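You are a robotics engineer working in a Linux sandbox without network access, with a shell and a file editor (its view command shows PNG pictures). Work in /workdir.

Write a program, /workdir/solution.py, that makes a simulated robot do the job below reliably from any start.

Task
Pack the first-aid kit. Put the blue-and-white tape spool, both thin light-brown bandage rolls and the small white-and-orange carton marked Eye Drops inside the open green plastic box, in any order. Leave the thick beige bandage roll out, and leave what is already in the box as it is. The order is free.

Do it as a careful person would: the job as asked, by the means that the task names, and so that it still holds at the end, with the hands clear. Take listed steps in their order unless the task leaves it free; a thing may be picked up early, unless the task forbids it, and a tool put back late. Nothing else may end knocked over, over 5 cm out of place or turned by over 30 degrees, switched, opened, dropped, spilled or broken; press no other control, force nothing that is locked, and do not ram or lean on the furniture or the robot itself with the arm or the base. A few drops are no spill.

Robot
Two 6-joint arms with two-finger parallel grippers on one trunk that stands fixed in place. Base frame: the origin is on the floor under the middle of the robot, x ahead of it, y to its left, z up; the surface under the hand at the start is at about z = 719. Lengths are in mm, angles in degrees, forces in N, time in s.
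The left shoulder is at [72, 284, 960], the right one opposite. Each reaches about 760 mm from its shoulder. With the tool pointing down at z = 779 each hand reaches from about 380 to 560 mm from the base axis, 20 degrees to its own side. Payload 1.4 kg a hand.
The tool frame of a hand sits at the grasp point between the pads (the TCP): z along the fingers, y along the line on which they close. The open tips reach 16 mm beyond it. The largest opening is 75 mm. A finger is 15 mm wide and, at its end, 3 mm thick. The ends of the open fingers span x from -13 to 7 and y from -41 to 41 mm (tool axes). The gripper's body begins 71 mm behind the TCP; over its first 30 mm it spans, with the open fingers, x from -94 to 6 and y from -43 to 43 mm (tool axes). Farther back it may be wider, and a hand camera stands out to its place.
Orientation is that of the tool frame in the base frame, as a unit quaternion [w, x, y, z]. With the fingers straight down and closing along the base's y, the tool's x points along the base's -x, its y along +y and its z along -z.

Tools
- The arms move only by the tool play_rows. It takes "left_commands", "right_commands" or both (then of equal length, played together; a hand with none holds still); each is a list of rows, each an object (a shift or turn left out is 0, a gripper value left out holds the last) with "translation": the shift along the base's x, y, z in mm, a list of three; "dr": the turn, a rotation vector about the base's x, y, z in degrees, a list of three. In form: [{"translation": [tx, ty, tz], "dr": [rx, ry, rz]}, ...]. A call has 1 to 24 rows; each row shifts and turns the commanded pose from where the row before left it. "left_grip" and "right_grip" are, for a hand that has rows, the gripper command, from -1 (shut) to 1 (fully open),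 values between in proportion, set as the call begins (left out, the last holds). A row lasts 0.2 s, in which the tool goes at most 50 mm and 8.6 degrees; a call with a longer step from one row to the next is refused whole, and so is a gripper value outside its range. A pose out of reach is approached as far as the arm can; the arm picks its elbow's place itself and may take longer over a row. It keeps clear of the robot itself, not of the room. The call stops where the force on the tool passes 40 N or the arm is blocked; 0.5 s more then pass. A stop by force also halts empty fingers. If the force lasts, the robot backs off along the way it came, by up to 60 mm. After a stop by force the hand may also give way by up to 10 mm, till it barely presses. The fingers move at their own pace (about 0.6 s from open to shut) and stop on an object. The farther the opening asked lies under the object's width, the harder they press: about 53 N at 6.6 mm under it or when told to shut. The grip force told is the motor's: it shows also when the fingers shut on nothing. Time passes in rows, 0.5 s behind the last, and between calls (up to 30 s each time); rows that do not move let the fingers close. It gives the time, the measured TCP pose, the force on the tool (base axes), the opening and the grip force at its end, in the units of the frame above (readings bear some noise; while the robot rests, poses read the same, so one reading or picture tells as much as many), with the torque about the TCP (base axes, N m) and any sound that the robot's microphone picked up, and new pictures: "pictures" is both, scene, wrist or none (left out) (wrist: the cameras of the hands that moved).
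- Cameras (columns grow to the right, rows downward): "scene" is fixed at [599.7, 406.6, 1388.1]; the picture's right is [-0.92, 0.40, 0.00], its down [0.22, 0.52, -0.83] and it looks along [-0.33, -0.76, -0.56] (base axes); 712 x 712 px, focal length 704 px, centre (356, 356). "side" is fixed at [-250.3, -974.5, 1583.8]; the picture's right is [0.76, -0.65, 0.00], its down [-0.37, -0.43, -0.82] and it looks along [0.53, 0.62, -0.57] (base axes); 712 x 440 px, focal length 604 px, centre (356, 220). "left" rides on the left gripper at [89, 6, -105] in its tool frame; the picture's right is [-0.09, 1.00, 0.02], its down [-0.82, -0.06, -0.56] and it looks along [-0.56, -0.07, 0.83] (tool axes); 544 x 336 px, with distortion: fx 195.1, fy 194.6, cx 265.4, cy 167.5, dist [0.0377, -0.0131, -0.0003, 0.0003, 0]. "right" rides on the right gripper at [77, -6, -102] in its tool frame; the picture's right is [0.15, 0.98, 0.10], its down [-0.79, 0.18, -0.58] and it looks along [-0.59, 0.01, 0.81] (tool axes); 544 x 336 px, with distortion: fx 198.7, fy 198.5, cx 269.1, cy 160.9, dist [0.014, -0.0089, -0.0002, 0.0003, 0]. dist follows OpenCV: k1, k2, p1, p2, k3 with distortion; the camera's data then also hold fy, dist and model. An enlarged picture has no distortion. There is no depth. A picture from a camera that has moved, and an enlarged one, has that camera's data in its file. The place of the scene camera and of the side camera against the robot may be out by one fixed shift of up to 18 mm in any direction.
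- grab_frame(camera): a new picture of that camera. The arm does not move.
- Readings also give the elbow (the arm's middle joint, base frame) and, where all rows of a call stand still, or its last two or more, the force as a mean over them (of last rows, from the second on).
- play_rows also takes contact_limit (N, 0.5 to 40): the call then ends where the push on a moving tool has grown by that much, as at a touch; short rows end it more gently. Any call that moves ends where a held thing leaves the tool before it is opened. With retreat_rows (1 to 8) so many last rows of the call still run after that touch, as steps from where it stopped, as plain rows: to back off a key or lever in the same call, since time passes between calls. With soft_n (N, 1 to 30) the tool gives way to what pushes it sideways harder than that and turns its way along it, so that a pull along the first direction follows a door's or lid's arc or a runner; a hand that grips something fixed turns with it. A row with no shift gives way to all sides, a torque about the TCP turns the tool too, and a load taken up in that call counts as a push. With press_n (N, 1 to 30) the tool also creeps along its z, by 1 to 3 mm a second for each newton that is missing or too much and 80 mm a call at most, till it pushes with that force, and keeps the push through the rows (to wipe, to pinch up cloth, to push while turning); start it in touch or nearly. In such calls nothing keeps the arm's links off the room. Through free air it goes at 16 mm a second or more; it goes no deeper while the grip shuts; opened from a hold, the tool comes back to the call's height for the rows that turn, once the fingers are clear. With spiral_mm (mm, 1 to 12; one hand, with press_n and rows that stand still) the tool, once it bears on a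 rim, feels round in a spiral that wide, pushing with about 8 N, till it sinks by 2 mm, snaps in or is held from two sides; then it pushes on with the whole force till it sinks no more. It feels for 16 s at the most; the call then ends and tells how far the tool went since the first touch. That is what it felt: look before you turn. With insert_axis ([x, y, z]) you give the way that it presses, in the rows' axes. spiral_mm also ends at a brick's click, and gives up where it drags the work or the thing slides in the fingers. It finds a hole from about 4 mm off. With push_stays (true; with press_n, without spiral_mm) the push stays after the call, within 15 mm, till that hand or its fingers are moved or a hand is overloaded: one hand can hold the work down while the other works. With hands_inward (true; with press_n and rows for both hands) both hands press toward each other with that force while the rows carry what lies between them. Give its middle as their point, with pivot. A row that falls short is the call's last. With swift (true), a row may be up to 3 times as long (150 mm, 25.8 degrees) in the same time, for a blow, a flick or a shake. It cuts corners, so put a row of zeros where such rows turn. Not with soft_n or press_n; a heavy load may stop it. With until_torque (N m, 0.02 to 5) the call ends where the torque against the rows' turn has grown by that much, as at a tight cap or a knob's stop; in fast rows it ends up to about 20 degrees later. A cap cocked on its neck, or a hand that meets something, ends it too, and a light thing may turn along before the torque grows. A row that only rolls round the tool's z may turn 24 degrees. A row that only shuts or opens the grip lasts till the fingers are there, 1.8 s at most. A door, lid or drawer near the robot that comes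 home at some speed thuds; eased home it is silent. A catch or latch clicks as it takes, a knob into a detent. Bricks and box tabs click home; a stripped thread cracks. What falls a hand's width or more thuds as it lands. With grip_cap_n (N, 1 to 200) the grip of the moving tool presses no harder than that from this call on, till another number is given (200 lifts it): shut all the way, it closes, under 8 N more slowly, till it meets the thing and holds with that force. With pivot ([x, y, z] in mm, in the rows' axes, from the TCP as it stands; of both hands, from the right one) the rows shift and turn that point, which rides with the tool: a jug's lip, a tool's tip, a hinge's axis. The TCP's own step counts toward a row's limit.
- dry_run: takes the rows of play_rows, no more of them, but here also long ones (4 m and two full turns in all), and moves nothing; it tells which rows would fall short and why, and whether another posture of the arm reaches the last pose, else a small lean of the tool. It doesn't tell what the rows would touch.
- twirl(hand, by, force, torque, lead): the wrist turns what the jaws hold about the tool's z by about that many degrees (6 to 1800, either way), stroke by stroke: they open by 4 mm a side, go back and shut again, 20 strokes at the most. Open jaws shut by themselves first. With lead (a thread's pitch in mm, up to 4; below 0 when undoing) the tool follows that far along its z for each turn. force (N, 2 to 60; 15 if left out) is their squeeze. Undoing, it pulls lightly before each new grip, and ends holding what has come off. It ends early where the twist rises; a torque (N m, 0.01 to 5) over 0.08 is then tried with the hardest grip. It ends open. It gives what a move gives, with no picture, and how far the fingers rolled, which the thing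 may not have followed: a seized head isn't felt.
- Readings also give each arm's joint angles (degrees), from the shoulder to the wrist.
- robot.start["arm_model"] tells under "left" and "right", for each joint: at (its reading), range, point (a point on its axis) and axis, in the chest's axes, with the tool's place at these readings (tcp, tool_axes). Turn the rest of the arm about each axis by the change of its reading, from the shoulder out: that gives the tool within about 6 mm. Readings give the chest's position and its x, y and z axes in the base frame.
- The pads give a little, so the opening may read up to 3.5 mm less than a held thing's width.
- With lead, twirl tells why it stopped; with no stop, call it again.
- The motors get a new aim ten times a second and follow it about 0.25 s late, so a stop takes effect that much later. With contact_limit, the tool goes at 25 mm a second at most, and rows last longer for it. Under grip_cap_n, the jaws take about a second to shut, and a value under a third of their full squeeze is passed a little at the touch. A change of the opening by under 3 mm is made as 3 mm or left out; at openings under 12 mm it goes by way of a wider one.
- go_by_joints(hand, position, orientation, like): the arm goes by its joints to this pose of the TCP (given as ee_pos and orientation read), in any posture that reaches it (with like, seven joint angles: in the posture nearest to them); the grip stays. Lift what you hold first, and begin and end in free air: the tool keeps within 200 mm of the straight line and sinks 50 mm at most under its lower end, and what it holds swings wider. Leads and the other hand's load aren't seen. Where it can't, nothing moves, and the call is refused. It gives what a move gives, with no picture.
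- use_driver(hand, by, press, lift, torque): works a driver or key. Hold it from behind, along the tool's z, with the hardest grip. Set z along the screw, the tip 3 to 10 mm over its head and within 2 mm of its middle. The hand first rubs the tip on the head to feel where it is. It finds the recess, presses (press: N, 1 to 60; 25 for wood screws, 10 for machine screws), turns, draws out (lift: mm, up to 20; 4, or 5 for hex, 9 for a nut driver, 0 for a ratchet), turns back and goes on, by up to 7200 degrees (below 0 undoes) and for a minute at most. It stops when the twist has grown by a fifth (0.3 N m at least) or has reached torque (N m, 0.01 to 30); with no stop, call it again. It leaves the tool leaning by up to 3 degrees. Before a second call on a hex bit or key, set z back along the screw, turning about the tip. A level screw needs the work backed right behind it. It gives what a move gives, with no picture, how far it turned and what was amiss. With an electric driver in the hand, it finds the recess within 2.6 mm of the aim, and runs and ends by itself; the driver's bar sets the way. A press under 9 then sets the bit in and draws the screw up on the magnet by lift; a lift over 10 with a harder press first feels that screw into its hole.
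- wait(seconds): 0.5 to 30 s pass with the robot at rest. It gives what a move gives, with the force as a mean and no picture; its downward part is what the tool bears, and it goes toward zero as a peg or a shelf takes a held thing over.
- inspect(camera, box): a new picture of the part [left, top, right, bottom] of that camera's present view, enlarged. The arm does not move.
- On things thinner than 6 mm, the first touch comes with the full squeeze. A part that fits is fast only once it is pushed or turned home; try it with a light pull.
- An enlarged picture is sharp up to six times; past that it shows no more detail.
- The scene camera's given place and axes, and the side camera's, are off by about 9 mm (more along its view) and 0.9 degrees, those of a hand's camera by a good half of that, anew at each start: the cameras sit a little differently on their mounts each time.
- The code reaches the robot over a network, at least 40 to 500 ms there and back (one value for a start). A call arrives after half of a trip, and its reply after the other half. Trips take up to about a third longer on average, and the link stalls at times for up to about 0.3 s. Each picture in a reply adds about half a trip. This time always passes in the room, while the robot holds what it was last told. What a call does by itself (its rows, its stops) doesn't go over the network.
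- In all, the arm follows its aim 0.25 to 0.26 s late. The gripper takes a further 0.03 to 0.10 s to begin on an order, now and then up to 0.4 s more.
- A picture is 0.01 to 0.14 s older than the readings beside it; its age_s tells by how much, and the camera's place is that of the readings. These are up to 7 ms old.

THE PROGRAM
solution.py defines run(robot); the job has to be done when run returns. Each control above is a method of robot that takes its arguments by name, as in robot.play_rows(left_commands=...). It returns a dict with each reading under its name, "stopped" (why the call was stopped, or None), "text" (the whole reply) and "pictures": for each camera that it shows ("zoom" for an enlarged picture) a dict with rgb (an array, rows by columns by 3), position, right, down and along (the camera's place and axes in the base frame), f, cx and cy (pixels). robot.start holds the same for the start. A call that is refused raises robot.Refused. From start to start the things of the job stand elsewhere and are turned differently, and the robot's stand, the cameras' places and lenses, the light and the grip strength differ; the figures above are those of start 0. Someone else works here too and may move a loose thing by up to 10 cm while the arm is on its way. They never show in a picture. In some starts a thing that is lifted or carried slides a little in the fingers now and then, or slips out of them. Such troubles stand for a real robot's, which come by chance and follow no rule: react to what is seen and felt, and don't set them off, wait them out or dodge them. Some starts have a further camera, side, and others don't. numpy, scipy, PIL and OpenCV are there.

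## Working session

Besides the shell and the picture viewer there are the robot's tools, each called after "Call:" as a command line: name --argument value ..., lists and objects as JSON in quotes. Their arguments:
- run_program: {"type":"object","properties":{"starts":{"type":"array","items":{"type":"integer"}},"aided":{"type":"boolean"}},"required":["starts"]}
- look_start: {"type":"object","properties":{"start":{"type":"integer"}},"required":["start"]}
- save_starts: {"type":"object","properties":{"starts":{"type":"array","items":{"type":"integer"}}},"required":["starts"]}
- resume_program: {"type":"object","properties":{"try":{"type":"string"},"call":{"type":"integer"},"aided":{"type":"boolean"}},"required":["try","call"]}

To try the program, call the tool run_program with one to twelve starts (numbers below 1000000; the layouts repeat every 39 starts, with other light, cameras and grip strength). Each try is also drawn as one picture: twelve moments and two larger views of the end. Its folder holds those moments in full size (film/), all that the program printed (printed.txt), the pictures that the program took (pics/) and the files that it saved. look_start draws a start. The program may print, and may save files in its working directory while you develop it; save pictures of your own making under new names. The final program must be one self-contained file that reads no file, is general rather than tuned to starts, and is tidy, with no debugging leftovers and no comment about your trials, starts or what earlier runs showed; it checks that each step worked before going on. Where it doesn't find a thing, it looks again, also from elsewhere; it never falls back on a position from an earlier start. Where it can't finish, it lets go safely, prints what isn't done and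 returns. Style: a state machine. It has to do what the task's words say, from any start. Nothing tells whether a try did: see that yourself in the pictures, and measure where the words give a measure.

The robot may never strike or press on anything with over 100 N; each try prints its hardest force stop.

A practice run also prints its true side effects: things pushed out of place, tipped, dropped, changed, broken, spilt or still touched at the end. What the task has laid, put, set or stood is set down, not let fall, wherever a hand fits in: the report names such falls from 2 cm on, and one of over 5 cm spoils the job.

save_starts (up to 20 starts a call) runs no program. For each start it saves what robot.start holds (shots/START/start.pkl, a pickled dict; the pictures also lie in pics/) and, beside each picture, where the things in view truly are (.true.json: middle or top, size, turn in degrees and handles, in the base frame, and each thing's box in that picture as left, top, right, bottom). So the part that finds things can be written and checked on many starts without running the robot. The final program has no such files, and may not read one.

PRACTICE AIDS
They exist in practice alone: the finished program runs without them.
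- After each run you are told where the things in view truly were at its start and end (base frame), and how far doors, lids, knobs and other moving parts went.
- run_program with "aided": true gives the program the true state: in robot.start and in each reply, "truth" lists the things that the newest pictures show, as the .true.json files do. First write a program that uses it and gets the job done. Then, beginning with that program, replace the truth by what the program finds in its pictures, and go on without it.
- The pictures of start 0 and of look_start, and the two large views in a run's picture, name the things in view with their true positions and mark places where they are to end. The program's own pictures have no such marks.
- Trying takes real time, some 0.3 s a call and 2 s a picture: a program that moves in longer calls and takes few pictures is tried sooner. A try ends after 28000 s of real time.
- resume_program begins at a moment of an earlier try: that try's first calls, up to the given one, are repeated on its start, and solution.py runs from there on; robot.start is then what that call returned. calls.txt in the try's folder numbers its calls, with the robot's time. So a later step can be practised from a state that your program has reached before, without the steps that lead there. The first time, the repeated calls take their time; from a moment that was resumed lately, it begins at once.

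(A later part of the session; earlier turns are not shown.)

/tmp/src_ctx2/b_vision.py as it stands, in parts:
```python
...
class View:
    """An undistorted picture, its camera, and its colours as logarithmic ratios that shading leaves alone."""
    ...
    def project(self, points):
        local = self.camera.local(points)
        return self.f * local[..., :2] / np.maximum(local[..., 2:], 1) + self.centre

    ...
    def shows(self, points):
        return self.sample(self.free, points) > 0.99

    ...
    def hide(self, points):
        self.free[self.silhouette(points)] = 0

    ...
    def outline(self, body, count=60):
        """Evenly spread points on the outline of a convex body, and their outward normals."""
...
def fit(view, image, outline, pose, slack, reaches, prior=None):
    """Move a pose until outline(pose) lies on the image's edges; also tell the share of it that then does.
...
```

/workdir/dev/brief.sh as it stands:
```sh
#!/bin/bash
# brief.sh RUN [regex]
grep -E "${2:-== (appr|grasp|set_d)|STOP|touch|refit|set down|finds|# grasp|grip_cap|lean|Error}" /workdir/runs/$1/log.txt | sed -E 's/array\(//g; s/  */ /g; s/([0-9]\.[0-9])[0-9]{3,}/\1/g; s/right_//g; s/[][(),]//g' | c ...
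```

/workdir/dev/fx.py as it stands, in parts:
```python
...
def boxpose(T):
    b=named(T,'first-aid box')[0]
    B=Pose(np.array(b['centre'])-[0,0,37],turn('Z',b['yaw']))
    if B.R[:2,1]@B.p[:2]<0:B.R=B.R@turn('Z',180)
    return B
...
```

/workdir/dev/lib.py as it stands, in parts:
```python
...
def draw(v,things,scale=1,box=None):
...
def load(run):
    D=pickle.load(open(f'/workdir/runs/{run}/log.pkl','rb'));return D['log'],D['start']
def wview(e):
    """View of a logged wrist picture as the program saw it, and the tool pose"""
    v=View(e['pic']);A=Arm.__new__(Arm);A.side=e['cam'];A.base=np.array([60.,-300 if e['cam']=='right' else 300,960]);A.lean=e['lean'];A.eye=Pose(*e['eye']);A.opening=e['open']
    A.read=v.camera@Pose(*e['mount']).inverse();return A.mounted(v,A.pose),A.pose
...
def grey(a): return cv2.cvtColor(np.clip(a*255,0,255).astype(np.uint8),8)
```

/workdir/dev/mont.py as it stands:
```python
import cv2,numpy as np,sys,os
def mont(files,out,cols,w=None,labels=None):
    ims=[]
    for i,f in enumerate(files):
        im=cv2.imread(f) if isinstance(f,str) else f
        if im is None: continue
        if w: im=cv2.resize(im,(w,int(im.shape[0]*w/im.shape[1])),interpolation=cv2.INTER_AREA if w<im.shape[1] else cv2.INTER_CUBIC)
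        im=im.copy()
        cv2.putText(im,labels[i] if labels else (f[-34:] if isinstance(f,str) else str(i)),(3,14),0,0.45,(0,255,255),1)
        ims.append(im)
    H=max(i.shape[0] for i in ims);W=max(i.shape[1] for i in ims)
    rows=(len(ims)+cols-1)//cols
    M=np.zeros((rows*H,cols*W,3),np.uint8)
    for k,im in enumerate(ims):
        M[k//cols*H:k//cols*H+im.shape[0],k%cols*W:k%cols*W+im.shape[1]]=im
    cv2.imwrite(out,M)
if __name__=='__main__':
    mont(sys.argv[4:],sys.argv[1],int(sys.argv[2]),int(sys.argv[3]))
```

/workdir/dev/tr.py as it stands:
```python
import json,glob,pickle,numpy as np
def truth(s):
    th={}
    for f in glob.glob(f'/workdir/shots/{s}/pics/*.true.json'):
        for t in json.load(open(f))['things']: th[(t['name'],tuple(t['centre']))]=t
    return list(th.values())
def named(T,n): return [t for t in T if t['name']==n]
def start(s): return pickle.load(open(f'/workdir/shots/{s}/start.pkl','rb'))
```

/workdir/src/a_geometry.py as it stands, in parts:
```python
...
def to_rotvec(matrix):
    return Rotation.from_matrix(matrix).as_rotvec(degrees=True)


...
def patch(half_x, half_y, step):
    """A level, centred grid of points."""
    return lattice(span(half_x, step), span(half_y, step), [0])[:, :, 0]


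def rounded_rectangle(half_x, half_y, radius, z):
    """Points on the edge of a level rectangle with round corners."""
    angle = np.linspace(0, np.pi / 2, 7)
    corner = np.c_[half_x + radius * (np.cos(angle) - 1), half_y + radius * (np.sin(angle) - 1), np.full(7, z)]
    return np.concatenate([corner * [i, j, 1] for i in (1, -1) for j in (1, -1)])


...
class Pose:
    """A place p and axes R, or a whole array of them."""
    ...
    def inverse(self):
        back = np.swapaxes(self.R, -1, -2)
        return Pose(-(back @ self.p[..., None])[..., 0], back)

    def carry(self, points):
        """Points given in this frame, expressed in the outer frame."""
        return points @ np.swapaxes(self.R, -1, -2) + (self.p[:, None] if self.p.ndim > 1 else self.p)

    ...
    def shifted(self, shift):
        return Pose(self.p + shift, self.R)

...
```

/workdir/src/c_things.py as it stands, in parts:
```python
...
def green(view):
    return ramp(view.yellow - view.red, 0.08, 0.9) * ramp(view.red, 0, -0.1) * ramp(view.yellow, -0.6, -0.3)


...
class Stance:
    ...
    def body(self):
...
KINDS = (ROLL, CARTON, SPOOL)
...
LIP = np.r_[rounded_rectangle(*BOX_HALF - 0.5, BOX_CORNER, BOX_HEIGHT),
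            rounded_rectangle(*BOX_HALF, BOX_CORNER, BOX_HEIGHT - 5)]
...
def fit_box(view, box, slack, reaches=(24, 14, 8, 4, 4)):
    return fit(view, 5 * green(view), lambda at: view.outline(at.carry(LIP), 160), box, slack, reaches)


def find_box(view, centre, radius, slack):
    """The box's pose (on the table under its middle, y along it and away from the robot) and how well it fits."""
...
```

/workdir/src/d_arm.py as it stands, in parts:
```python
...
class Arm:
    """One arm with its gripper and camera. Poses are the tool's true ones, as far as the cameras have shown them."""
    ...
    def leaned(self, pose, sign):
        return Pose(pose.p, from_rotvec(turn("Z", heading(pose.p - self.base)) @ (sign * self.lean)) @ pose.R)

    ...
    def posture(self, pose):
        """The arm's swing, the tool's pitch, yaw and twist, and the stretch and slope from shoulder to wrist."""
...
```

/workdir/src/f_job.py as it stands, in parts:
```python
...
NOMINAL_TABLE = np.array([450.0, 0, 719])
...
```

```bash
cd /workdir/dev && for s in 1 2 3 5 6 13 15; do echo "-- $s"; ./brief.sh 011_start$s "set down|touch|refit|STOP" | tr '\n' ' ' | sed 's/# set down/\n/g'; echo; done
```

```text
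-- 1
 
 2.48 24.0 60.0 20.0 70.0 0.0 0.0 151.0 29.0 43.0 485.0  # refit 0.3  9.9 -21.7 -4.7 -0.4 -0.7 -3.3  # touch 5.51  3.3 -2.0 1.3  
 0.67  16.0 -30.0 32.5 40.0 0.0 0.0 176.0 19.0 81.0 491.0  # refit 0.86 -12.8 -4.7 7.0  0.5 1.0 -1.1  # touch 5.37  1.6 -0.8 -9.2  
 11.67 -32.0 -0.0 50.2 10.0 6.0 -6.0 171.0 -8.0 106.0 500.0  # refit 0.79 -6.8 -7.9 13.5  0.1 -1.3 -0.0  # touch 3.17  4.1 0.2 -5.0  
 8.49 -32.0 70.0 43.0 160.0 0.0 0.0 144.0 -32.0 -37.0 500.0  # refit 0.43  3.2 12.6 3.4 -0.6 -1.3 3.3  # touch 2.77  3.3 0.2 50.6  
 9.09 -32.0 70.0 43.0 160.0 0.0 0.0 145.0 -33.0 -39.0 502.0  # refit 0.5  6.6 -9.8 0.6 -0.5 -0.7 1.2  # touch 1.25  3.4 -0.0 49.3  
 15.59 -28.0 65.0 43.0 100.0 6.0 -0.0 134.0 7.0 16.0 464.0  # refit 0.38  21.3 -35.0 -6.9 -0.5 -0.8 -6.1  
 9.66 -32.0 70.0 43.0 160.0 0.0 0.0 145.0 -33.0 -38.0 504.0  # refit 0.73  0.0 -0.6 -1.6 -0.8 -1.8 1.3  # touch 1.62  4.0 -1.0 -1.6 
-- 2
 
 5.46 24.0 60.0 19.9  90.0 -10.0 -6.0 155.0 6.0 -13.0 494.0  # refit 0.6  2.5 4.1 -1.3 -1.0 1.0 -0.2  # touch 6.8 4.2 1.8 2.8  
 27.82  28.0 -20.0 23.0 110.0 -10.0 -18.0 174.0 10.0 -30.0 493.0  # refit 0.85  6.9 -1.0 -6.3 -0.7 0.4 0.7  # touch 4.06 2.8 2.0 3.2  
 34.74 -28.0 -10.0 48.0  -0.0 0.0 -12.0 182.0 -15.0 71.0 501.0  # refit 0.88  3.6 -5.1 -7.2 -0.4 0.6 0.8  # touch 1.86 -1.5 2.5 5.2  
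 0.0  4.0 -80.0 43.0 100.0 0.0 0.0 170.0 -3.0 -23.0 422.0  # refit 0.74 11.4 -5.3 -9.6 -1.3 0.5 -0.0  # touch 2.98  2.3 2.1 -3.1 
-- 3
 
 4.25 16.0 60.0 20.0 90.0 0.0 -6.0 161.0 11.0 31.0 492.0  # refit 0.73  3.0 -8.6 2.9 0.7 0.8 0.5  # touch 5.19  0.8 -0.8 3.6  
 0.75  20.0 -20.0 27.2 50.0 0.0 0.0 174.0 30.0 80.0 451.0  # refit 0.96 -0.7 -6.4 0.5  0.9 -0.0 -0.2  # touch 4.2  1.8 -1.7 -7.2  
 3.93 -28.0 10.0 51.0 90.0 0.0 0.0 163.0 13.0 38.0 488.0  # refit 0.73  0.4 -5.8 1.5 -0.1 0.2 0.6  # touch 4.25  2.5 -0.6 0.1  
 3.19  4.0 -80.0 43.0 90.0 0.0 6.0 161.0 17.0 42.0 388.0  # refit 0.92  2.0 -6.4 1.0 0.3 0.4 0.4  # touch 2.59  6.1 -0.8 -4.2 
-- 5
 
 9.3 16.0 65.0 19.1 130.0 -10.0 -6.0 155.0 9.0 -12.0 498.0  # refit 0.69  7.2 -2.9 4.7 1.4 0.6 1.1  # touch 5.77  2.3 -0.3 6.8  
 1.15  16.0 -15.0 23.0 80.0 0.0 0.0 166.0 12.0 43.0 466.0  # refit 0.78  1.1 -0.0 -3.4 0.9 0.5 0.4  # touch 5.99  3.8 -1.1 2.2  
 3.33 -28.0 5.0 51.0 90.0 0.0 0.0 161.0 14.0 36.0 493.0  # refit 0.69 5.1 0.1 0.6 0.2 0.7 0.9  # touch 2.71  4.4 -0.7 -3.9  
 7.71  4.0 -80.0 43.0 90.0 0.0 12.0 160.0 17.0 40.0 399.0  # refit 0.86  3.5 1.8 -3.9 1.1 0.5 0.4  # touch 3.71  6.0 -3.0 -5.5 
-- 6
 
 14.92 20.0 60.0 20.0 130.0 -20.0 0.0 149.0 17.0 -13.0 492.0  # refit 0.69 1.1 1.8 2.7 1.2 0.2 0.9  # touch 7.88  4.1 -0.8 4.5  
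 8.43  20.0 -15.0 23.0 80.0 0.0 -6.0 166.0 16.0 46.0 491.0  # refit 0.77  0.2 -5.0 1.0  0.6 -0.2 0.8  # touch 4.98  2.3 -0.8 -0.6  
 4.96 -28.0 5.0 51.0 100.0 0.0 0.0 150.0 18.0 27.0 476.0  # refit 0.7 -1.6 1.5 1.9  1.1 -0.4 0.8  # touch 4.01  5.3 -0.8 -2.8  
 11.62  -0.0 -80.0 43.0 90.0 0.0 12.0 158.0 22.0 42.0 425.0  # refit 0.72 -6.7 2.9 2.6 -0.3 -1.2 1.5  # touch -14.15  5.5 -1.5 -6.2 
-- 13
 
 13.01 12.0 65.0 23.0 90.0 0.0 0.0 146.0 23.0 31.0 504.0  # refit 0.65  5.6 -3.8 -0.2  1.7 -0.0 0.7  # touch 3.2  4.4 -0.7 4.7  
 15.81  24.0 -15.0 24.2 70.0 0.0 0.0 163.0 25.0 56.0 497.0  # refit 0.72  3.0 -3.4 -2.2  0.3 -0.5 -0.5  # touch 3.8  3.5 -0.0 5.1  
 14.51 -28.0 5.0 51.0  90.0 6.0 -12.0 150.0 15.0 38.0 502.0  # refit 0.66  2.4 -1.5 -1.9 0.5 0.2 0.6  # touch 4.94  2.7 -1.1 10.0  
 15.87  4.0 -80.0 43.0 90.0 0.0 12.0 155.0 22.0 41.0 435.0  # refit 0.79  1.1 0.3 -2.6  0.1 -0.5 0.3  # touch 3.61  5.8 -0.8 -1.6 
-- 15
 
 32.43 16.0 75.0 32.5 160.0 -20.0 0.0 141.0 -1.0 -35.0 500.0  # refit 0.81 5.1 9.0 6.1 0.8 0.2 0.8  # touch 4.59  3.2 0.3 -1.2  
 12.68  20.0 -10.0 23.0 100.0 -10.0 0.0 157.0 30.0 31.0 504.0  # refit 0.84  4.6 -1.3 8.2  0.4 -1.6 0.1  # touch 3.94  4.4 0.7 -2.7  
 7.16 -28.0 -0.0 51.0 100.0 0.0 0.0 146.0 28.0 33.0 501.0  # refit 0.71 2.3 4.3 6.2  1.3 -1.8 0.2  # touch 4.96  4.2 -0.1 1.6 
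```

```bash
cd /workdir/dev && cat > e17.py <<'E'
# carry pictures with the box as believed (magenta) and refitted (yellow)
from lib import *
ims=[];lab=[]
for run in sys.argv[2:]:
  D,S=load(run)
  for e in D:
    if 'pic' in e and e['state'] in sys.argv[1].split(','):
        v,tool=wview(e);B=Pose(*e['box']);im=draw(v,[],1,B)
        b,s=fit_box(v,B,[10,10,4,1,1,3],(14,8,4,4))
        for u in (v.project(v.outline(b.carry(LIP),120)[0])+.5).astype(int): cv2.circle(im,tuple(u),0,(0,255,255),-1)
        ims.append(im);lab.append(f"{e['n']} {e['state']} {s:.2f}")
mont(ims,'/workdir/view/a.png',3,544,lab)
E
python e17.py carry,set_down 011_start1
```

```text
(no output)
```

View /workdir/view/a.png

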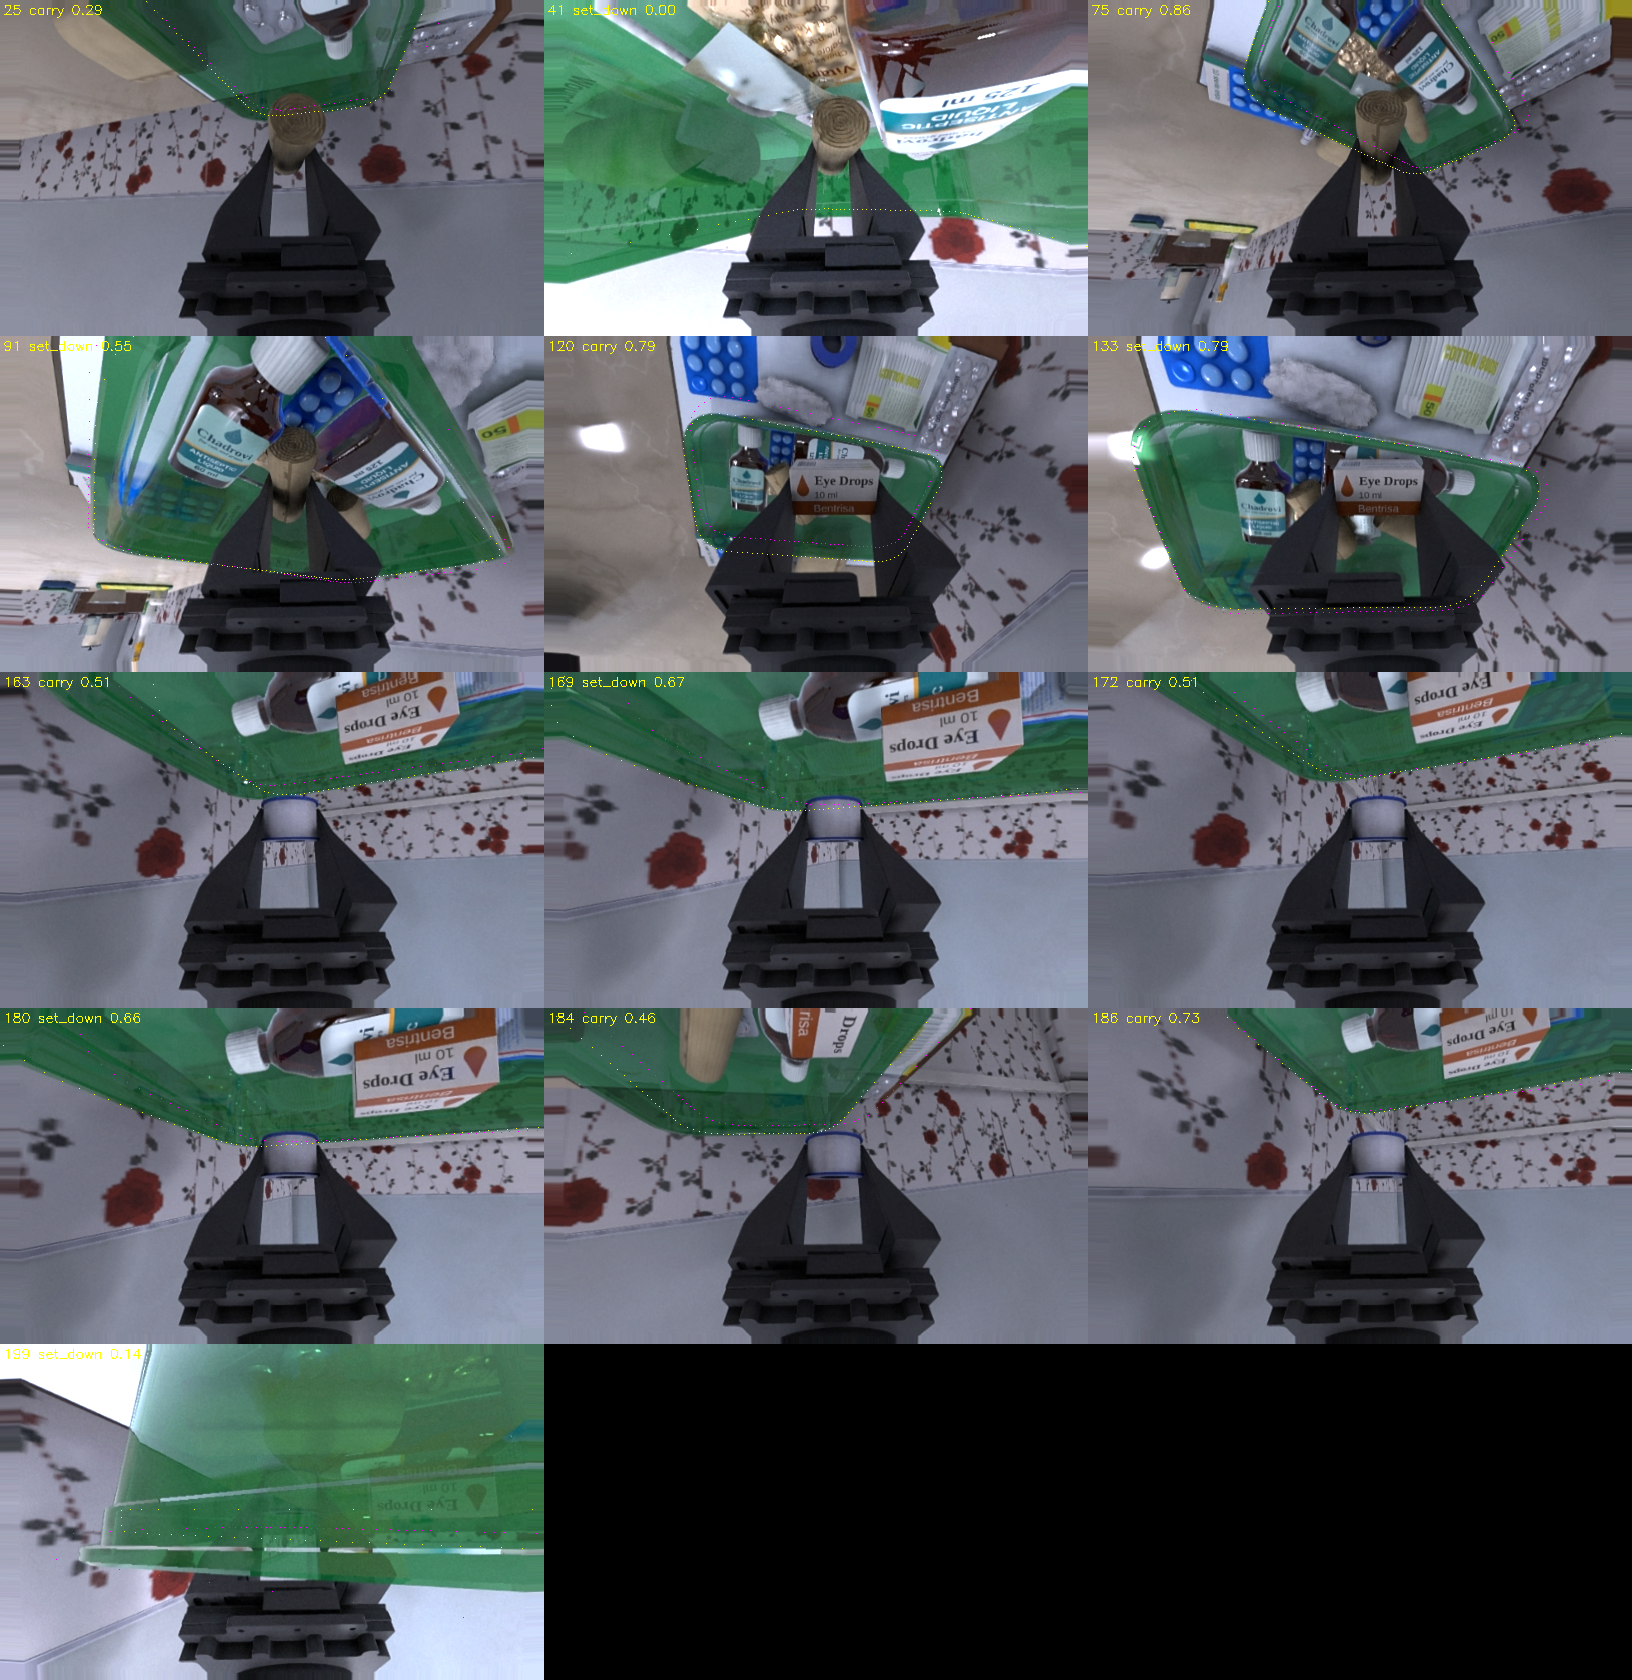

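```bash
cd /workdir/dev && awk '/^  15[0-9] /{f=1} f' ../runs/011_start1/log.txt | awk '/== scan_box/{exit} {print}' | sed -E 's/  */ /g' | cut -c1-170; grep -E "pitch costs" ../runs/011_start1/log.txt | tail -1
```

```text
 150 r t=267.7 n=1 p=[ 683.0 -356.5 781.8] lag=[-1.1 0.7 1.6] F=[-12.0 -0.1 0.0] o=54.2 g=0.0 right_grip=0.47 
 151 r t=268.9 n=3 p=[ 683.8 -354.8 782.4] lag=[-2.6 1.4 0.4] F=[3.4 0.7 0.5] o=54.2 g=0.0 
 152 r t=270.3 n=4 p=[ 682.0 -354.3 774.7] lag=[-1.7 2.0 -1.4] F=[-1.6 0.5 -0.3] o=54.2 g=0.1 
 153 r t=271.7 n=4 p=[ 684.3 -353.6 772.5] lag=[-3.8 2.0 -8.5] F=[ 1.5 0.2 -0.2] o=54.2 g=0.0 
 154 r t=273.1 n=4 p=[ 682.1 -353.1 761.4] lag=[-3.2 1.6 -7.1] F=[-7.7 -0.3 2.3] o=54.2 g=0.1 
 155 r t=274.5 n=4 p=[ 682.2 -353.7 750.5] lag=[-3.4 1.9 -5.1] F=[-9.1 -0.5 2.0] o=54.2 g=0.2 
 156 r t=275.7 n=3 p=[ 684.2 -352.9 744.6] lag=[-4.7 1.3 -4.8] F=[2.0 0.7 0.4] o=54.2 g=0.0 
 157 r t=276.9 n=3 p=[ 683.5 -354.1 741.8] lag=[-4.9 2.1 -4.4] F=[5.4 1.9 0.0] o=54.2 g=0.2 
 # at grasp [ 1.2 -0.7 -1.1]
 158 picture right
 159 r t=279.8 n=6 p=[ 683.4 -354.3 741.5] lag=[-4.8 2.3 -4.1] F=[8.6 0.4 0.5] o=37.8 g=15.8 grip_cap_n=12.00 right_grip=-1.00 
 cpu 0.59
== carry tape spool
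 # set down 8.49 [-32.0 70.0 43.0] [160.0 0.0 0.0] [144.0 -32.0 -37.0 500.0]
 160 r t=282.8 n=12 p=[ 678.0 -354.2 855.2] lag=[-2.7 2.2 -5.0] F=[3.0 0.0 1.5] o=37.8 g=15.4 
 161 r t=288.2 n=24 p=[ 664.9 -450.7 847.2] lag=[ -3.4 -31.9 3.0] F=[-2.6 0.7 0.0] o=37.8 g=14.8 
 162 r t=291.2 n=12 p=[ 660.5 -481.7 838.0] lag=[ 1.0 -0.9 12.2] F=[ 8.7 -3.4 -0.1] o=37.8 g=14.7 
 163 picture right
 # refit 0.43 [ 3.2 12.6 3.4] [-0.6 -1.3 3.3]
 cpu 0.06
== set_down tape spool
 164 r t=292.7 n=4 p=[ 654.0 -466.0 842.3] lag=[ 1.6 4.1 13.1] F=[-8.3 3.2 -1.0] o=37.8 g=15.2 
 165 r t=293.9 n=3 p=[ 659.3 -463.0 848.1] lag=[-0.2 3.6 9.0] F=[ 6.3 -3.1 -0.4] o=37.8 g=15.3 
 166 r t=295.9 n=7 p=[ 663.5 -464.3 830.7] lag=[-0.9 3.3 -2.0] F=[-6.1 1.9 0.0] o=37.8 g=14.9 
 167 r t=297.5 n=5 p=[ 662.5 -464.5 820.3] lag=[-0.7 3.3 -4.7] F=[-7.2 3.1 -0.3] o=37.8 g=14.7 
 168 r t=299.1 n=5 p=[ 668.5 -465.5 819.5] lag=[ -6.8 4.2 -16.5] F=[-2.3 1.0 2.6] o=37.8 g=14.8 
 # touch 2.77 [ 3.3 0.2 50.6]
 169 picture right
 cpu 0.04
== carry tape spool
 # set down 9.09 [-32.0 70.0 43.0] [160.0 0.0 0.0] [145.0 -33.0 -39.0 502.0]
 170 r t=301.2 n=7 p=[ 654.1 -459.4 840.6] lag=[ 0.2 1.1 14.8] F=[ 2.2 -1.6 -1.8] o=37.8 g=15.0 
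 171 r t=302.4 n=3 p=[ 664.9 -465.8 853.3] lag=[-0.3 0.4 2.1] F=[-9.9 5.3 -0.3] o=37.8 g=15.4 
 172 picture right
 # refit 0.5 [ 6.6 -9.8 0.6] [-0.5 -0.7 1.2]
 cpu 0.05
== set_down tape spool
 173 r t=303.8 n=3 p=[ 665.3 -470.5 862.2] lag=[-3.3 0.8 -5.2] F=[-2.1 2.2 0.4] o=37.8 g=15.0 
 174 r t=305.0 n=3 p=[ 658.9 -468.6 842.1] lag=[ 0.4 -0.4 14.3] F=[ 7.1 -2.6 -0.2] o=37.8 g=14.7 
 175 r t=306.2 n=3 p=[ 666.6 -470.3 858.0] lag=[-2.9 -0.4 1.0] F=[1.0 0.4 1.1] o=37.8 g=15.0 
 176 r t=307.3 n=3 p=[ 661.6 -470.6 850.3] lag=[-0.8 0.1 7.4] F=[ 7.2 -2.2 -1.2] o=37.8 g=15.1 
 177 r t=309.3 n=7 p=[ 669.8 -472.7 830.8] lag=[-2.7 0.5 -0.5] F=[-8.1 4.1 0.5] o=37.8 g=14.7 
 178 r t=311.1 n=5 p=[ 670.7 -473.5 820.1] lag=[-4.1 1.3 -2.9] F=[-10.4 5.5 0.6] o=37.8 g=14.7 
 179 r t=312.7 n=5 p=[ 675.2 -473.7 819.9] lag=[ -9.3 2.0 -16.0] F=[ 4.0 -0.8 2.6] o=37.8 g=14.5 
 # touch 1.25 [ 3.4 -0.0 49.3]
 180 picture right
 cpu 0.04
== carry tape spool
 # set down 15.59 [-28.0 65.0 43.0] [100.0 6.0 -0.0] [134.0 7.0 16.0 464.0]
 181 r t=314.9 n=7 p=[ 659.9 -468.2 846.2] lag=[-1.6 -0.4 10.8] F=[ 2.4 -1.3 -1.2] o=37.8 g=14.6 
 182 r t=320.3 n=24 p=[ 664.3 -468.9 844.0] lag=[ 0.8 1.3 13.0] F=[ 5.3 -0.8 -1.2] o=37.8 g=14.0 
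 183 r t=321.1 n=1 p=[ 664.4 -469.9 844.5] lag=[ 0.7 2.3 12.5] F=[12.4 -3.7 -1.7] o=37.8 g=14.6 
 184 picture right
 # refit 0.38 [ 21.3 -35.0 -6.9] [-0.5 -0.8 -6.1]
 cpu 1.08
== carry tape spool
 # set down 9.66 [-32.0 70.0 43.0] [160.0 0.0 0.0] [145.0 -33.0 -38.0 504.0]
 185 r t=327.6 n=24 p=[ 656.4 -498.5 861.9] lag=[-3.0 1.3 2.7] F=[ 5.0 -1.1 -0.3] o=37.8 g=13.9 
 186 picture right
 # refit 0.73 [ 0.0 -0.6 -1.6] [-0.8 -1.8 1.3]
 cpu 0.05
== set_down tape spool
 187 r t=329.0 n=3 p=[ 645.6 -492.4 855.0] lag=[-0.8 0.3 10.5] F=[ 8.5 -3.4 0.5] o=37.8 g=14.0 
 188 r t=330.9 n=7 p=[ 651.7 -496.2 842.1] lag=[-0.6 1.1 -3.0] F=[-0.6 0.3 1.0] o=37.8 g=14.5 
 189 r t=332.6 n=5 p=[ 654.1 -496.3 832.8] lag=[-3.4 2.1 -6.9] F=[ 1.5 -0.7 0.8] o=37.8 g=14.0 
 190 r t=334.1 n=5 p=[ 652.4 -496.1 815.4] lag=[-2.8 2.4 -2.8] F=[ 2.4 -1.7 1.4] o=37.2 g=12.4 
 191 r t=335.5 n=4 p=[ 654.1 -496.3 806.8] lag=[-3.1 2.3 -6.0] F=[ 4.9 -3.6 1.6] o=37.2 g=13.0 
 192 r t=337.1 n=5 p=[ 653.3 -494.0 791.2] lag=[-2.1 -0.1 -2.9] F=[-14.7 6.4 1.6] o=37.2 g=12.6 
 193 r t=338.3 n=3 p=[ 655.1 -497.3 791.3] lag=[-3.0 1.1 -4.5] F=[-7.5 4.3 0.4] o=37.2 g=11.8 
 194 r t=339.5 n=3 p=[ 654.3 -496.7 788.1] lag=[-2.1 0.9 -3.4] F=[-7.6 3.4 0.7] o=37.2 g=12.3 
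 195 r t=340.7 n=3 p=[ 656.3 -498.0 778.5] lag=[-2.7 1.7 1.8] F=[ 5.6 -3.1 0.5] o=37.2 g=12.1 
 196 r t=341.9 n=3 p=[ 656.2 -498.1 778.4] lag=[-2.4 2.2 -3.4] F=[-8.1 4.0 1.0] o=37.2 g=12.6 
 197 r t=343.1 n=3 p=[ 658.0 -497.4 777.4] lag=[-4.0 2.0 -7.7] F=[-9.6 4.7 1.7] o=37.2 g=11.8 
 198 r t=344.3 n=3 p=[ 659.8 -498.2 777.5] lag=[ -6.8 2.6 -13.4] F=[ 1.6 -1.8 1.2] o=37.2 g=12.1 
 # touch 1.62 [ 4.0 -1.0 -1.6]
 199 picture right
 200 r t=345.7 n=3 p=[ 659.6 -498.7 777.8] lag=[-7.1 3.4 -5.7] F=[ 4.1 -1.2 1.2] o=37.2 g=12.0 
 201 r t=346.7 n=1 p=[ 658.5 -497.5 777.4] lag=[-6.0 2.2 -5.3] F=[-1.1 -0.3 1.5] o=49.3 g=0.1 right_grip=0.31 
 cpu 0.07
   # pitch costs [74.0 71.0 58.0 42.0 33.0 22.0 14.0  7.0  8.0 10.0  8.0  8.0 10.0 14.0 15.0 15.0  8.0 22.0 46.0 70.0]
```

```bash
cd /workdir/dev && cat > e18.py <<'E'
# errors of the box pose as seen by the hand camera (no lean), against truth; multi-start refit
from lib import *
from fx import boxpose
for run in sys.argv[1:]:
  D,S=load(run);T0=boxpose(S['truth']);print(run,end=' fixed:')
  for c in('scene','side'):
    if c in S['pictures']:
        b,s=find_box(View(S['pictures'][c]),NOMINAL_TABLE,700,[30,30,1,1,1,10]);print(c,round(s,2),b.p-T0.p,to_rotvec(b.R@T0.R.T),end=' ')
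  print();k=0
  for e in D:
    if 'pic' in e and (e['state']=='carry' or (e['state']=='scan_box' and k<3)) and named(e['truth'],'first-aid box'):
        k+=1;v,tool=wview(e);B=Pose(*e['box']);T=boxpose(e['truth'])
        if e['state']=='carry':
            st=[s for kk in KINDS for s0 in kk.stances for s in (s0,s0.turned) if (s.size==e['stance']).all()][0]
            v.hide((tool@Pose(*e['grip']).inverse()).carry(1.1*st.body()))
        b0,s0=fit_box(v,B,[10,10,4,1,1,3],(14,8,4,4))
        b,s=max([fit_box(v,B.shifted(d),[20,20,8,3,3,3],(14,8,4,4)) for d in patch(16,16,16).reshape(-1,3)],key=lambda f:f[1])
        # true tool = T b^-1 tool
        tt=T@b.inverse()@tool;A=Arm.__new__(Arm);A.base=np.array([60.,-300,960]);A.lean=e['lean'];read=A.leaned(tool,-1)
        print(' ',e['n'],e['state'][:4],f'{s0:.2f} {s:.2f} vis{v.shows(T.carry(LIP)[None]).mean():.2f}','tcp err',tt.p-tool.p,'rot err',to_rotvec(tt.R@read.R.T),'post',A.posture(tool)[1:5].round(),'d',b.p-b0.p)
E
python e18.py 011_start1 011_start7 011_start2 011_start13| sed -E 's/  */ /g'
```

```text
011_start1 fixed:scene 0.81 [-0.3 20.5 -2.7] [ 0.3 -1.0 0.4] side 0.76 [ 0.5 -12.8 -3.9] [-0.4 -0.7 0.6] 
 3 scan 0.96 0.95 vis0.86 tcp err [-4.4 1.9 5.3] rot err [-0.3 2.0 -2.2] post [172.0 0.0 -34.0 484.0] d [ 0.5 0.0 -0.4]
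 5 scan 0.99 0.99 vis0.96 tcp err [-5.9 1.0 4.0] rot err [-0.5 1.3 -2.5] post [165.0 12.0 -29.0 416.0] d [ 0.4 -0.0 -0.2]
 7 scan 0.99 0.99 vis0.82 tcp err [-0.7 3.4 3.4] rot err [-1.4 0.3 -3.0] post [178.0 16.0 -26.0 501.0] d [ 0.0 0.1 0.0]
 25 carr 0.30 0.60 vis0.41 tcp err [-4.1 13.6 -0.5] rot err [-0.9 -1.3 -1.4] post [ 150.0 29.0 43.0 496.0] d [-19.8 8.0 15.6]
 75 carr 0.86 0.86 vis0.54 tcp err [ 1.7 5.2 0.7] rot err [-1.1 0.4 -1.1] post [ 175.0 18.0 81.0 508.0] d [ 0.0 0.1 0.2]
 120 carr 0.79 0.80 vis0.71 tcp err [ 2.2 4.8 -6.1] rot err [-0.4 3.0 -2.5] post [171.0 -8.0 106.0 513.0] d [ 0.1 0.1 0.0]
 163 carr 0.43 0.67 vis0.36 tcp err [-7.4 8.4 -5.4] rot err [ 0.4 3.4 -3.9] post [146.0 -32.0 -37.0 512.0] d [ -2.7 -27.9 8.3]
 172 carr 0.51 0.75 vis0.32 tcp err [-17.3 8.9 -3.3] rot err [-0.6 3.6 -4.9] post [146.0 -33.0 -39.0 514.0] d [ 3.7 -17.7 4.1]
 184 carr 0.38 0.52 vis0.50 tcp err [-7.2 12.4 -5.0] rot err [-0.1 -0.1 -2.6] post [ 135.0 6.0 16.0 477.0] d [-34.2 13.4 15.9]
 186 carr 0.73 0.76 vis0.30 tcp err [-9.5 6.8 -3.9] rot err [ 1.0 3.1 -2.9] post [145.0 -32.0 -38.0 515.0] d [ 6.7 2.7 -2.7]
011_start7 fixed:scene 0.58 [ 7.4 1.6 2.7] [-0.9 4.2 -1.3] side 0.78 [ 2.4 -8.1 2.6] [ 0.4 -1.5 1.1] 
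 4 scan 0.90 0.94 vis0.75 tcp err [ 4.0 3.1 -0.3] rot err [ 3.0 2.6 -3.5] post [161.0 -22.0 91.0 468.0] d [-0.1 -0.5 -0.5]
 6 scan 0.92 0.93 vis0.75 tcp err [ 2.2 -1.8 -5.1] rot err [ 4.5 2.1 -3.3] post [149.0 -17.0 93.0 390.0] d [ 0.1 -0.8 -1.4]
 8 scan 0.92 0.91 vis0.75 tcp err [ 4.1 1.4 -2.8] rot err [ 1.6 3.1 -3.4] post [157.0 -5.0 95.0 457.0] d [ 0.2 -0.2 -0.6]
 28 carr 0.64 0.65 vis0.46 tcp err [-13.4 12.3 -10.1] rot err [ 1.8 0.1 -2.9] post [ 155.0 18.0 35.0 510.0] d [ 1.7 -0.9 0.8]
 72 carr 0.63 0.63 vis0.39 tcp err [-6.2 3.2 -6.5] rot err [ 1.8 1.4 -2.8] post [ 176.0 25.0 61.0 512.0] d [ 0.2 0.2 0.2]
 117 carr 0.62 0.62 vis0.25 tcp err [-8.8 6.3 -8.5] rot err [ 3.0 1.6 -3.8] post [ 157.0 10.0 21.0 507.0] d [ 0.8 -1.0 -0.2]
 161 carr 0.85 0.85 vis0.54 tcp err [-0.3 1.8 -3.4] rot err [ 2.9 1.4 -3.0] post [ 156.0 19.0 34.0 397.0] d [-0.1 -0.1 0.1]
011_start2 fixed:scene 0.66 [-21.9 7.1 -7.9] [ 0.7 0.9 0.9] side 0.9 [12.2 4.6 -9.1] [ 1.2 0.4 1.2] 
 4 scan 0.97 0.99 vis1.00 tcp err [ 5.6 -6.0 -4.1] rot err [-0.4 2.4 2.3] post [158.0 6.0 -91.0 476.0] d [ 0.2 -0.3 0.2]
 6 scan 0.54 0.92 vis0.88 tcp err [ 6.2 -2.9 -7.2] rot err [-2.6 2.4 2.8] post [149.0 18.0 -91.0 409.0] d [-5.0 -4.1 5.5]
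 8 scan 0.87 0.89 vis0.95 tcp err [ 5.6 -4.1 -7.1] rot err [-2.1 2.1 2.2] post [160.0 22.0 -89.0 480.0] d [-0.0 -0.0 0.3]
 26 carr 0.60 0.61 vis0.32 tcp err [ 0.1 -12.5 -3.4] rot err [ 0.2 0.7 2.2] post [153.0 8.0 -12.0 505.0] d [ 0.9 1.4 0.1]
 72 carr 0.85 0.85 vis0.50 tcp err [ 2.8 -6.0 -0.9] rot err [-0.4 2.4 1.9] post [172.0 11.0 -29.0 504.0] d [ 0.0 -0.5 -0.1]
 121 carr 0.89 0.95 vis0.75 tcp err [ 0.3 -4.7 -0.0] rot err [-0.2 0.2 1.9] post [180.0 -14.0 71.0 513.0] d [-0.6 0.3 0.1]
 170 carr 0.74 0.80 vis0.52 tcp err [ 0.3 -6.7 0.2] rot err [ 1.1 2.2 2.2] post [171.0 -3.0 -23.0 442.0] d [-0.7 -1.5 -0.3]
011_start13 fixed:scene 0.84 [-22.3 -26.5 -2.5] [ 0.8 0.0 -0.3] side 0.84 [-3.5 -1.8 -1.8] [-0.0 0.3 0.6] 
 4 scan 0.30 0.98 vis0.75 tcp err [-1.6 6.4 -2.7] rot err [-0.4 0.2 1.6] post [183.0 -22.0 87.0 497.0] d [ 11.7 11.6 1.0]
 6 scan 0.91 0.91 vis0.62 tcp err [-2.2 3.4 -5.7] rot err [-0.2 0.3 1.0] post [163.0 -27.0 91.0 481.0] d [ 0.0 0.0 0.0]
 8 scan 1.00 1.00 vis0.68 tcp err [-0.7 2.3 -4.5] rot err [-0.1 0.9 0.3] post [149.0 -23.0 92.0 402.0] d [ 0.2 0.1 -0.2]
 31 carr 0.65 0.67 vis0.50 tcp err [-8.5 12.8 -1.1] rot err [-2.5 0.7 -0.0] post [ 145.0 23.0 31.0 512.0] d [ 0.9 -1.0 0.1]
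 76 carr 0.72 0.72 vis0.29 tcp err [-4.0 6.5 -0.1] rot err [-0.9 1.5 1.5] post [ 162.0 24.0 56.0 512.0] d [ 0.3 -0.2 -0.0]
 118 carr 0.66 0.67 vis0.25 tcp err [-3.9 6.6 -1.6] rot err [-1.4 1.2 0.3] post [ 150.0 15.0 38.0 510.0] d [ 0.2 0.2 0.3]
 161 carr 0.79 0.82 vis0.59 tcp err [-2.4 2.3 0.6] rot err [-0.7 1.5 0.7] post [ 156.0 23.0 41.0 451.0] d [ 0.2 -0.1 -0.1]
```

```bash
cd /workdir/dev && cat > e19.py <<'E'
from lib import *
from fx import boxpose
BODY=np.r_[LIP,rounded_rectangle(63.5,108.5,27,1)]
ims=[];lab=[]
for run in sys.argv[1:]:
  D,S=load(run);print(run)
  for e in D:
    if 'pic' in e and (e['state']=='carry') and named(e['truth'],'first-aid box'):
        v,tool=wview(e);B=Pose(*e['box']);T=boxpose(e['truth'])
        st=[s for kk in KINDS for s0 in kk.stances for s in (s0,s0.turned) if (s.size==e['stance']).all()][0]
        v.hide((tool@Pose(*e['grip']).inverse()).carry(1.1*st.body()));g=5*green(v);print(' ',e['n'],end=' ')
        im=cv2.addWeighted(draw(v,[],1),.6,grey(green(v)),.4,0)
        for M,col in ((LIP,(255,0,255)),(BODY,(0,255,255))):
            b,s=max([fit(v,g,lambda at:v.outline(at.carry(M),160),B.shifted(d),[20,20,8,3,3,3],(14,8,4,4),B) for d in patch(16,16,16).reshape(-1,3)],key=lambda f:f[1])
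            tt=T@b.inverse()@tool;A=Arm.__new__(Arm);A.base=np.array([60.,-300,960]);A.lean=e['lean'];read=A.leaned(tool,-1)
            print(f'| {s:.2f}',(tt.p-tool.p).round().astype(int),to_rotvec(tt.R@read.R.T),end=' ')
            for u in (v.project(v.outline(b.carry(M),160)[0])+.5).astype(int): cv2.circle(im,tuple(u),1,col,-1)
        print();ims.append(im);lab.append(f"{run[4:]} {e['n']}")
mont(ims[:12],'/workdir/view/a.png',3,544,lab)
E
python e19.py 011_start1 011_start7 011_start2 011_start13 011_start5 011_start6| sed -E 's/  */ /g'
```

```text
011_start1
 25 | 0.60 [-4 14 0] [-0.9 -1.3 -1.3] | 0.60 [-4 14 0] [-0.9 -1.2 -1.3] 
 75 | 0.86 [ 2 5 1] [-1.1 0.4 -1.1] | 0.86 [ 2 5 1] [-1.1 0.4 -1.1] 
 120 | 0.80 [ 2 5 -6] [-0.5 3.0 -2.5] | 0.84 [ 8 -3 -4] [ 4.7 3.8 -3.2] 
 163 | 0.68 [-7 7 -6] [ 0.8 3.4 -3.3] | 0.56 [-18 5 -2] [ 1.1 3.0 -3.2] 
 172 | 0.74 [-12 9 -5] [-0.5 3.7 -4.7] | 0.67 [-12 9 -5] [-0.4 3.7 -4.8] 
 184 | 0.52 [-7 12 -5] [-0.1 -0.1 -2.6] | 0.46 [-8 13 -5] [-0.1 -0.2 -2.5] 
 186 | 0.76 [-7 6 -5] [ 1.5 3.0 -2.3] | 0.63 [-9 6 -4] [ 1.6 2.9 -2.4] 
011_start7
 28 | 0.65 [-13 12 -10] [ 1.8 0.1 -2.9] | 0.65 [-13 12 -10] [ 1.8 0.1 -2.9] 
 72 | 0.63 [-6 3 -7] [ 1.9 1.4 -2.8] | 0.63 [-6 3 -7] [ 1.9 1.4 -2.8] 
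 117 | 0.62 [-9 6 -8] [ 3.1 1.5 -3.8] | 0.62 [-9 6 -8] [ 3.1 1.5 -3.8] 
 161 | 0.85 [ 0 2 -3] [ 3.0 1.4 -3.0] | 0.89 [-2 4 -4] [ 2.6 1.2 -2.9] 
011_start2
 26 | 0.61 [ 0 -13 -3] [ 0.2 0.6 2.2] | 0.61 [ 0 -13 -3] [ 0.2 0.6 2.2] 
 72 | 0.85 [ 3 -6 -1] [-0.3 2.3 1.8] | 0.85 [ 3 -6 -1] [-0.3 2.3 1.8] 
 121 | 0.95 [ 0 -5 0] [-0.2 0.1 1.9] | 0.95 [ 0 -5 0] [-0.2 0.1 1.9] 
 170 | 0.80 [ 0 -7 0] [ 1.1 2.2 2.2] | 0.77 [ 1 -5 1] [ 0.3 2.4 2.5] 
011_start13
 31 | 0.67 [-8 13 -1] [-2.5 0.7 -0.0] | 0.67 [-8 13 -1] [-2.5 0.7 -0.0] 
 76 | 0.72 [-4 6 0] [-0.8 1.4 1.5] | 0.67 [-4 6 0] [-0.7 1.4 1.6] 
 118 | 0.67 [-4 7 -1] [-1.4 1.0 0.3] | 0.62 [-5 7 -1] [-1.3 0.9 0.4] 
 161 | 0.82 [-2 2 1] [-0.7 1.5 0.7] | 0.82 [-5 6 0] [-1.7 1.6 0.9] 
011_start5
 29 | 0.70 [-14 9 -2] [-0.7 1.7 -3.0] | 0.68 [-17 14 2] [-2.3 2.9 -3.3] 
 75 | 0.77 [-1 7 1] [-0.4 2.4 -1.6] | 0.77 [ 1 6 1] [-0.3 2.6 -1.5] 
 119 | 0.69 [-5 -1 -3] [ 1.8 1.3 -1.8] | 0.69 [-5 -1 -3] [ 1.8 1.3 -1.8] 
 161 | 0.86 [-2 2 -1] [ 0.2 2.3 -1.2] | 0.87 [-4 4 -1] [-0.0 1.9 -1.1] 
011_start6
 26 | 0.67 [-10 5 4] [-1.4 -1.1 0.4] | 0.71 [-10 6 4] [-1.5 -1.1 0.4] 
 74 | 0.80 [-3 6 3] [-0.7 0.5 1.3] | 0.75 [-3 6 3] [-0.8 0.7 1.3] 
 118 | 0.71 [-3 4 1] [-0.8 0.1 1.2] | 0.66 [-3 3 1] [-0.7 0.0 1.2] 
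 167 | 0.72 [ 4 -3 2] [ 0.7 1.1 0.5] | 0.84 [-5 5 2] [ 0.2 0.1 1.2] 
```

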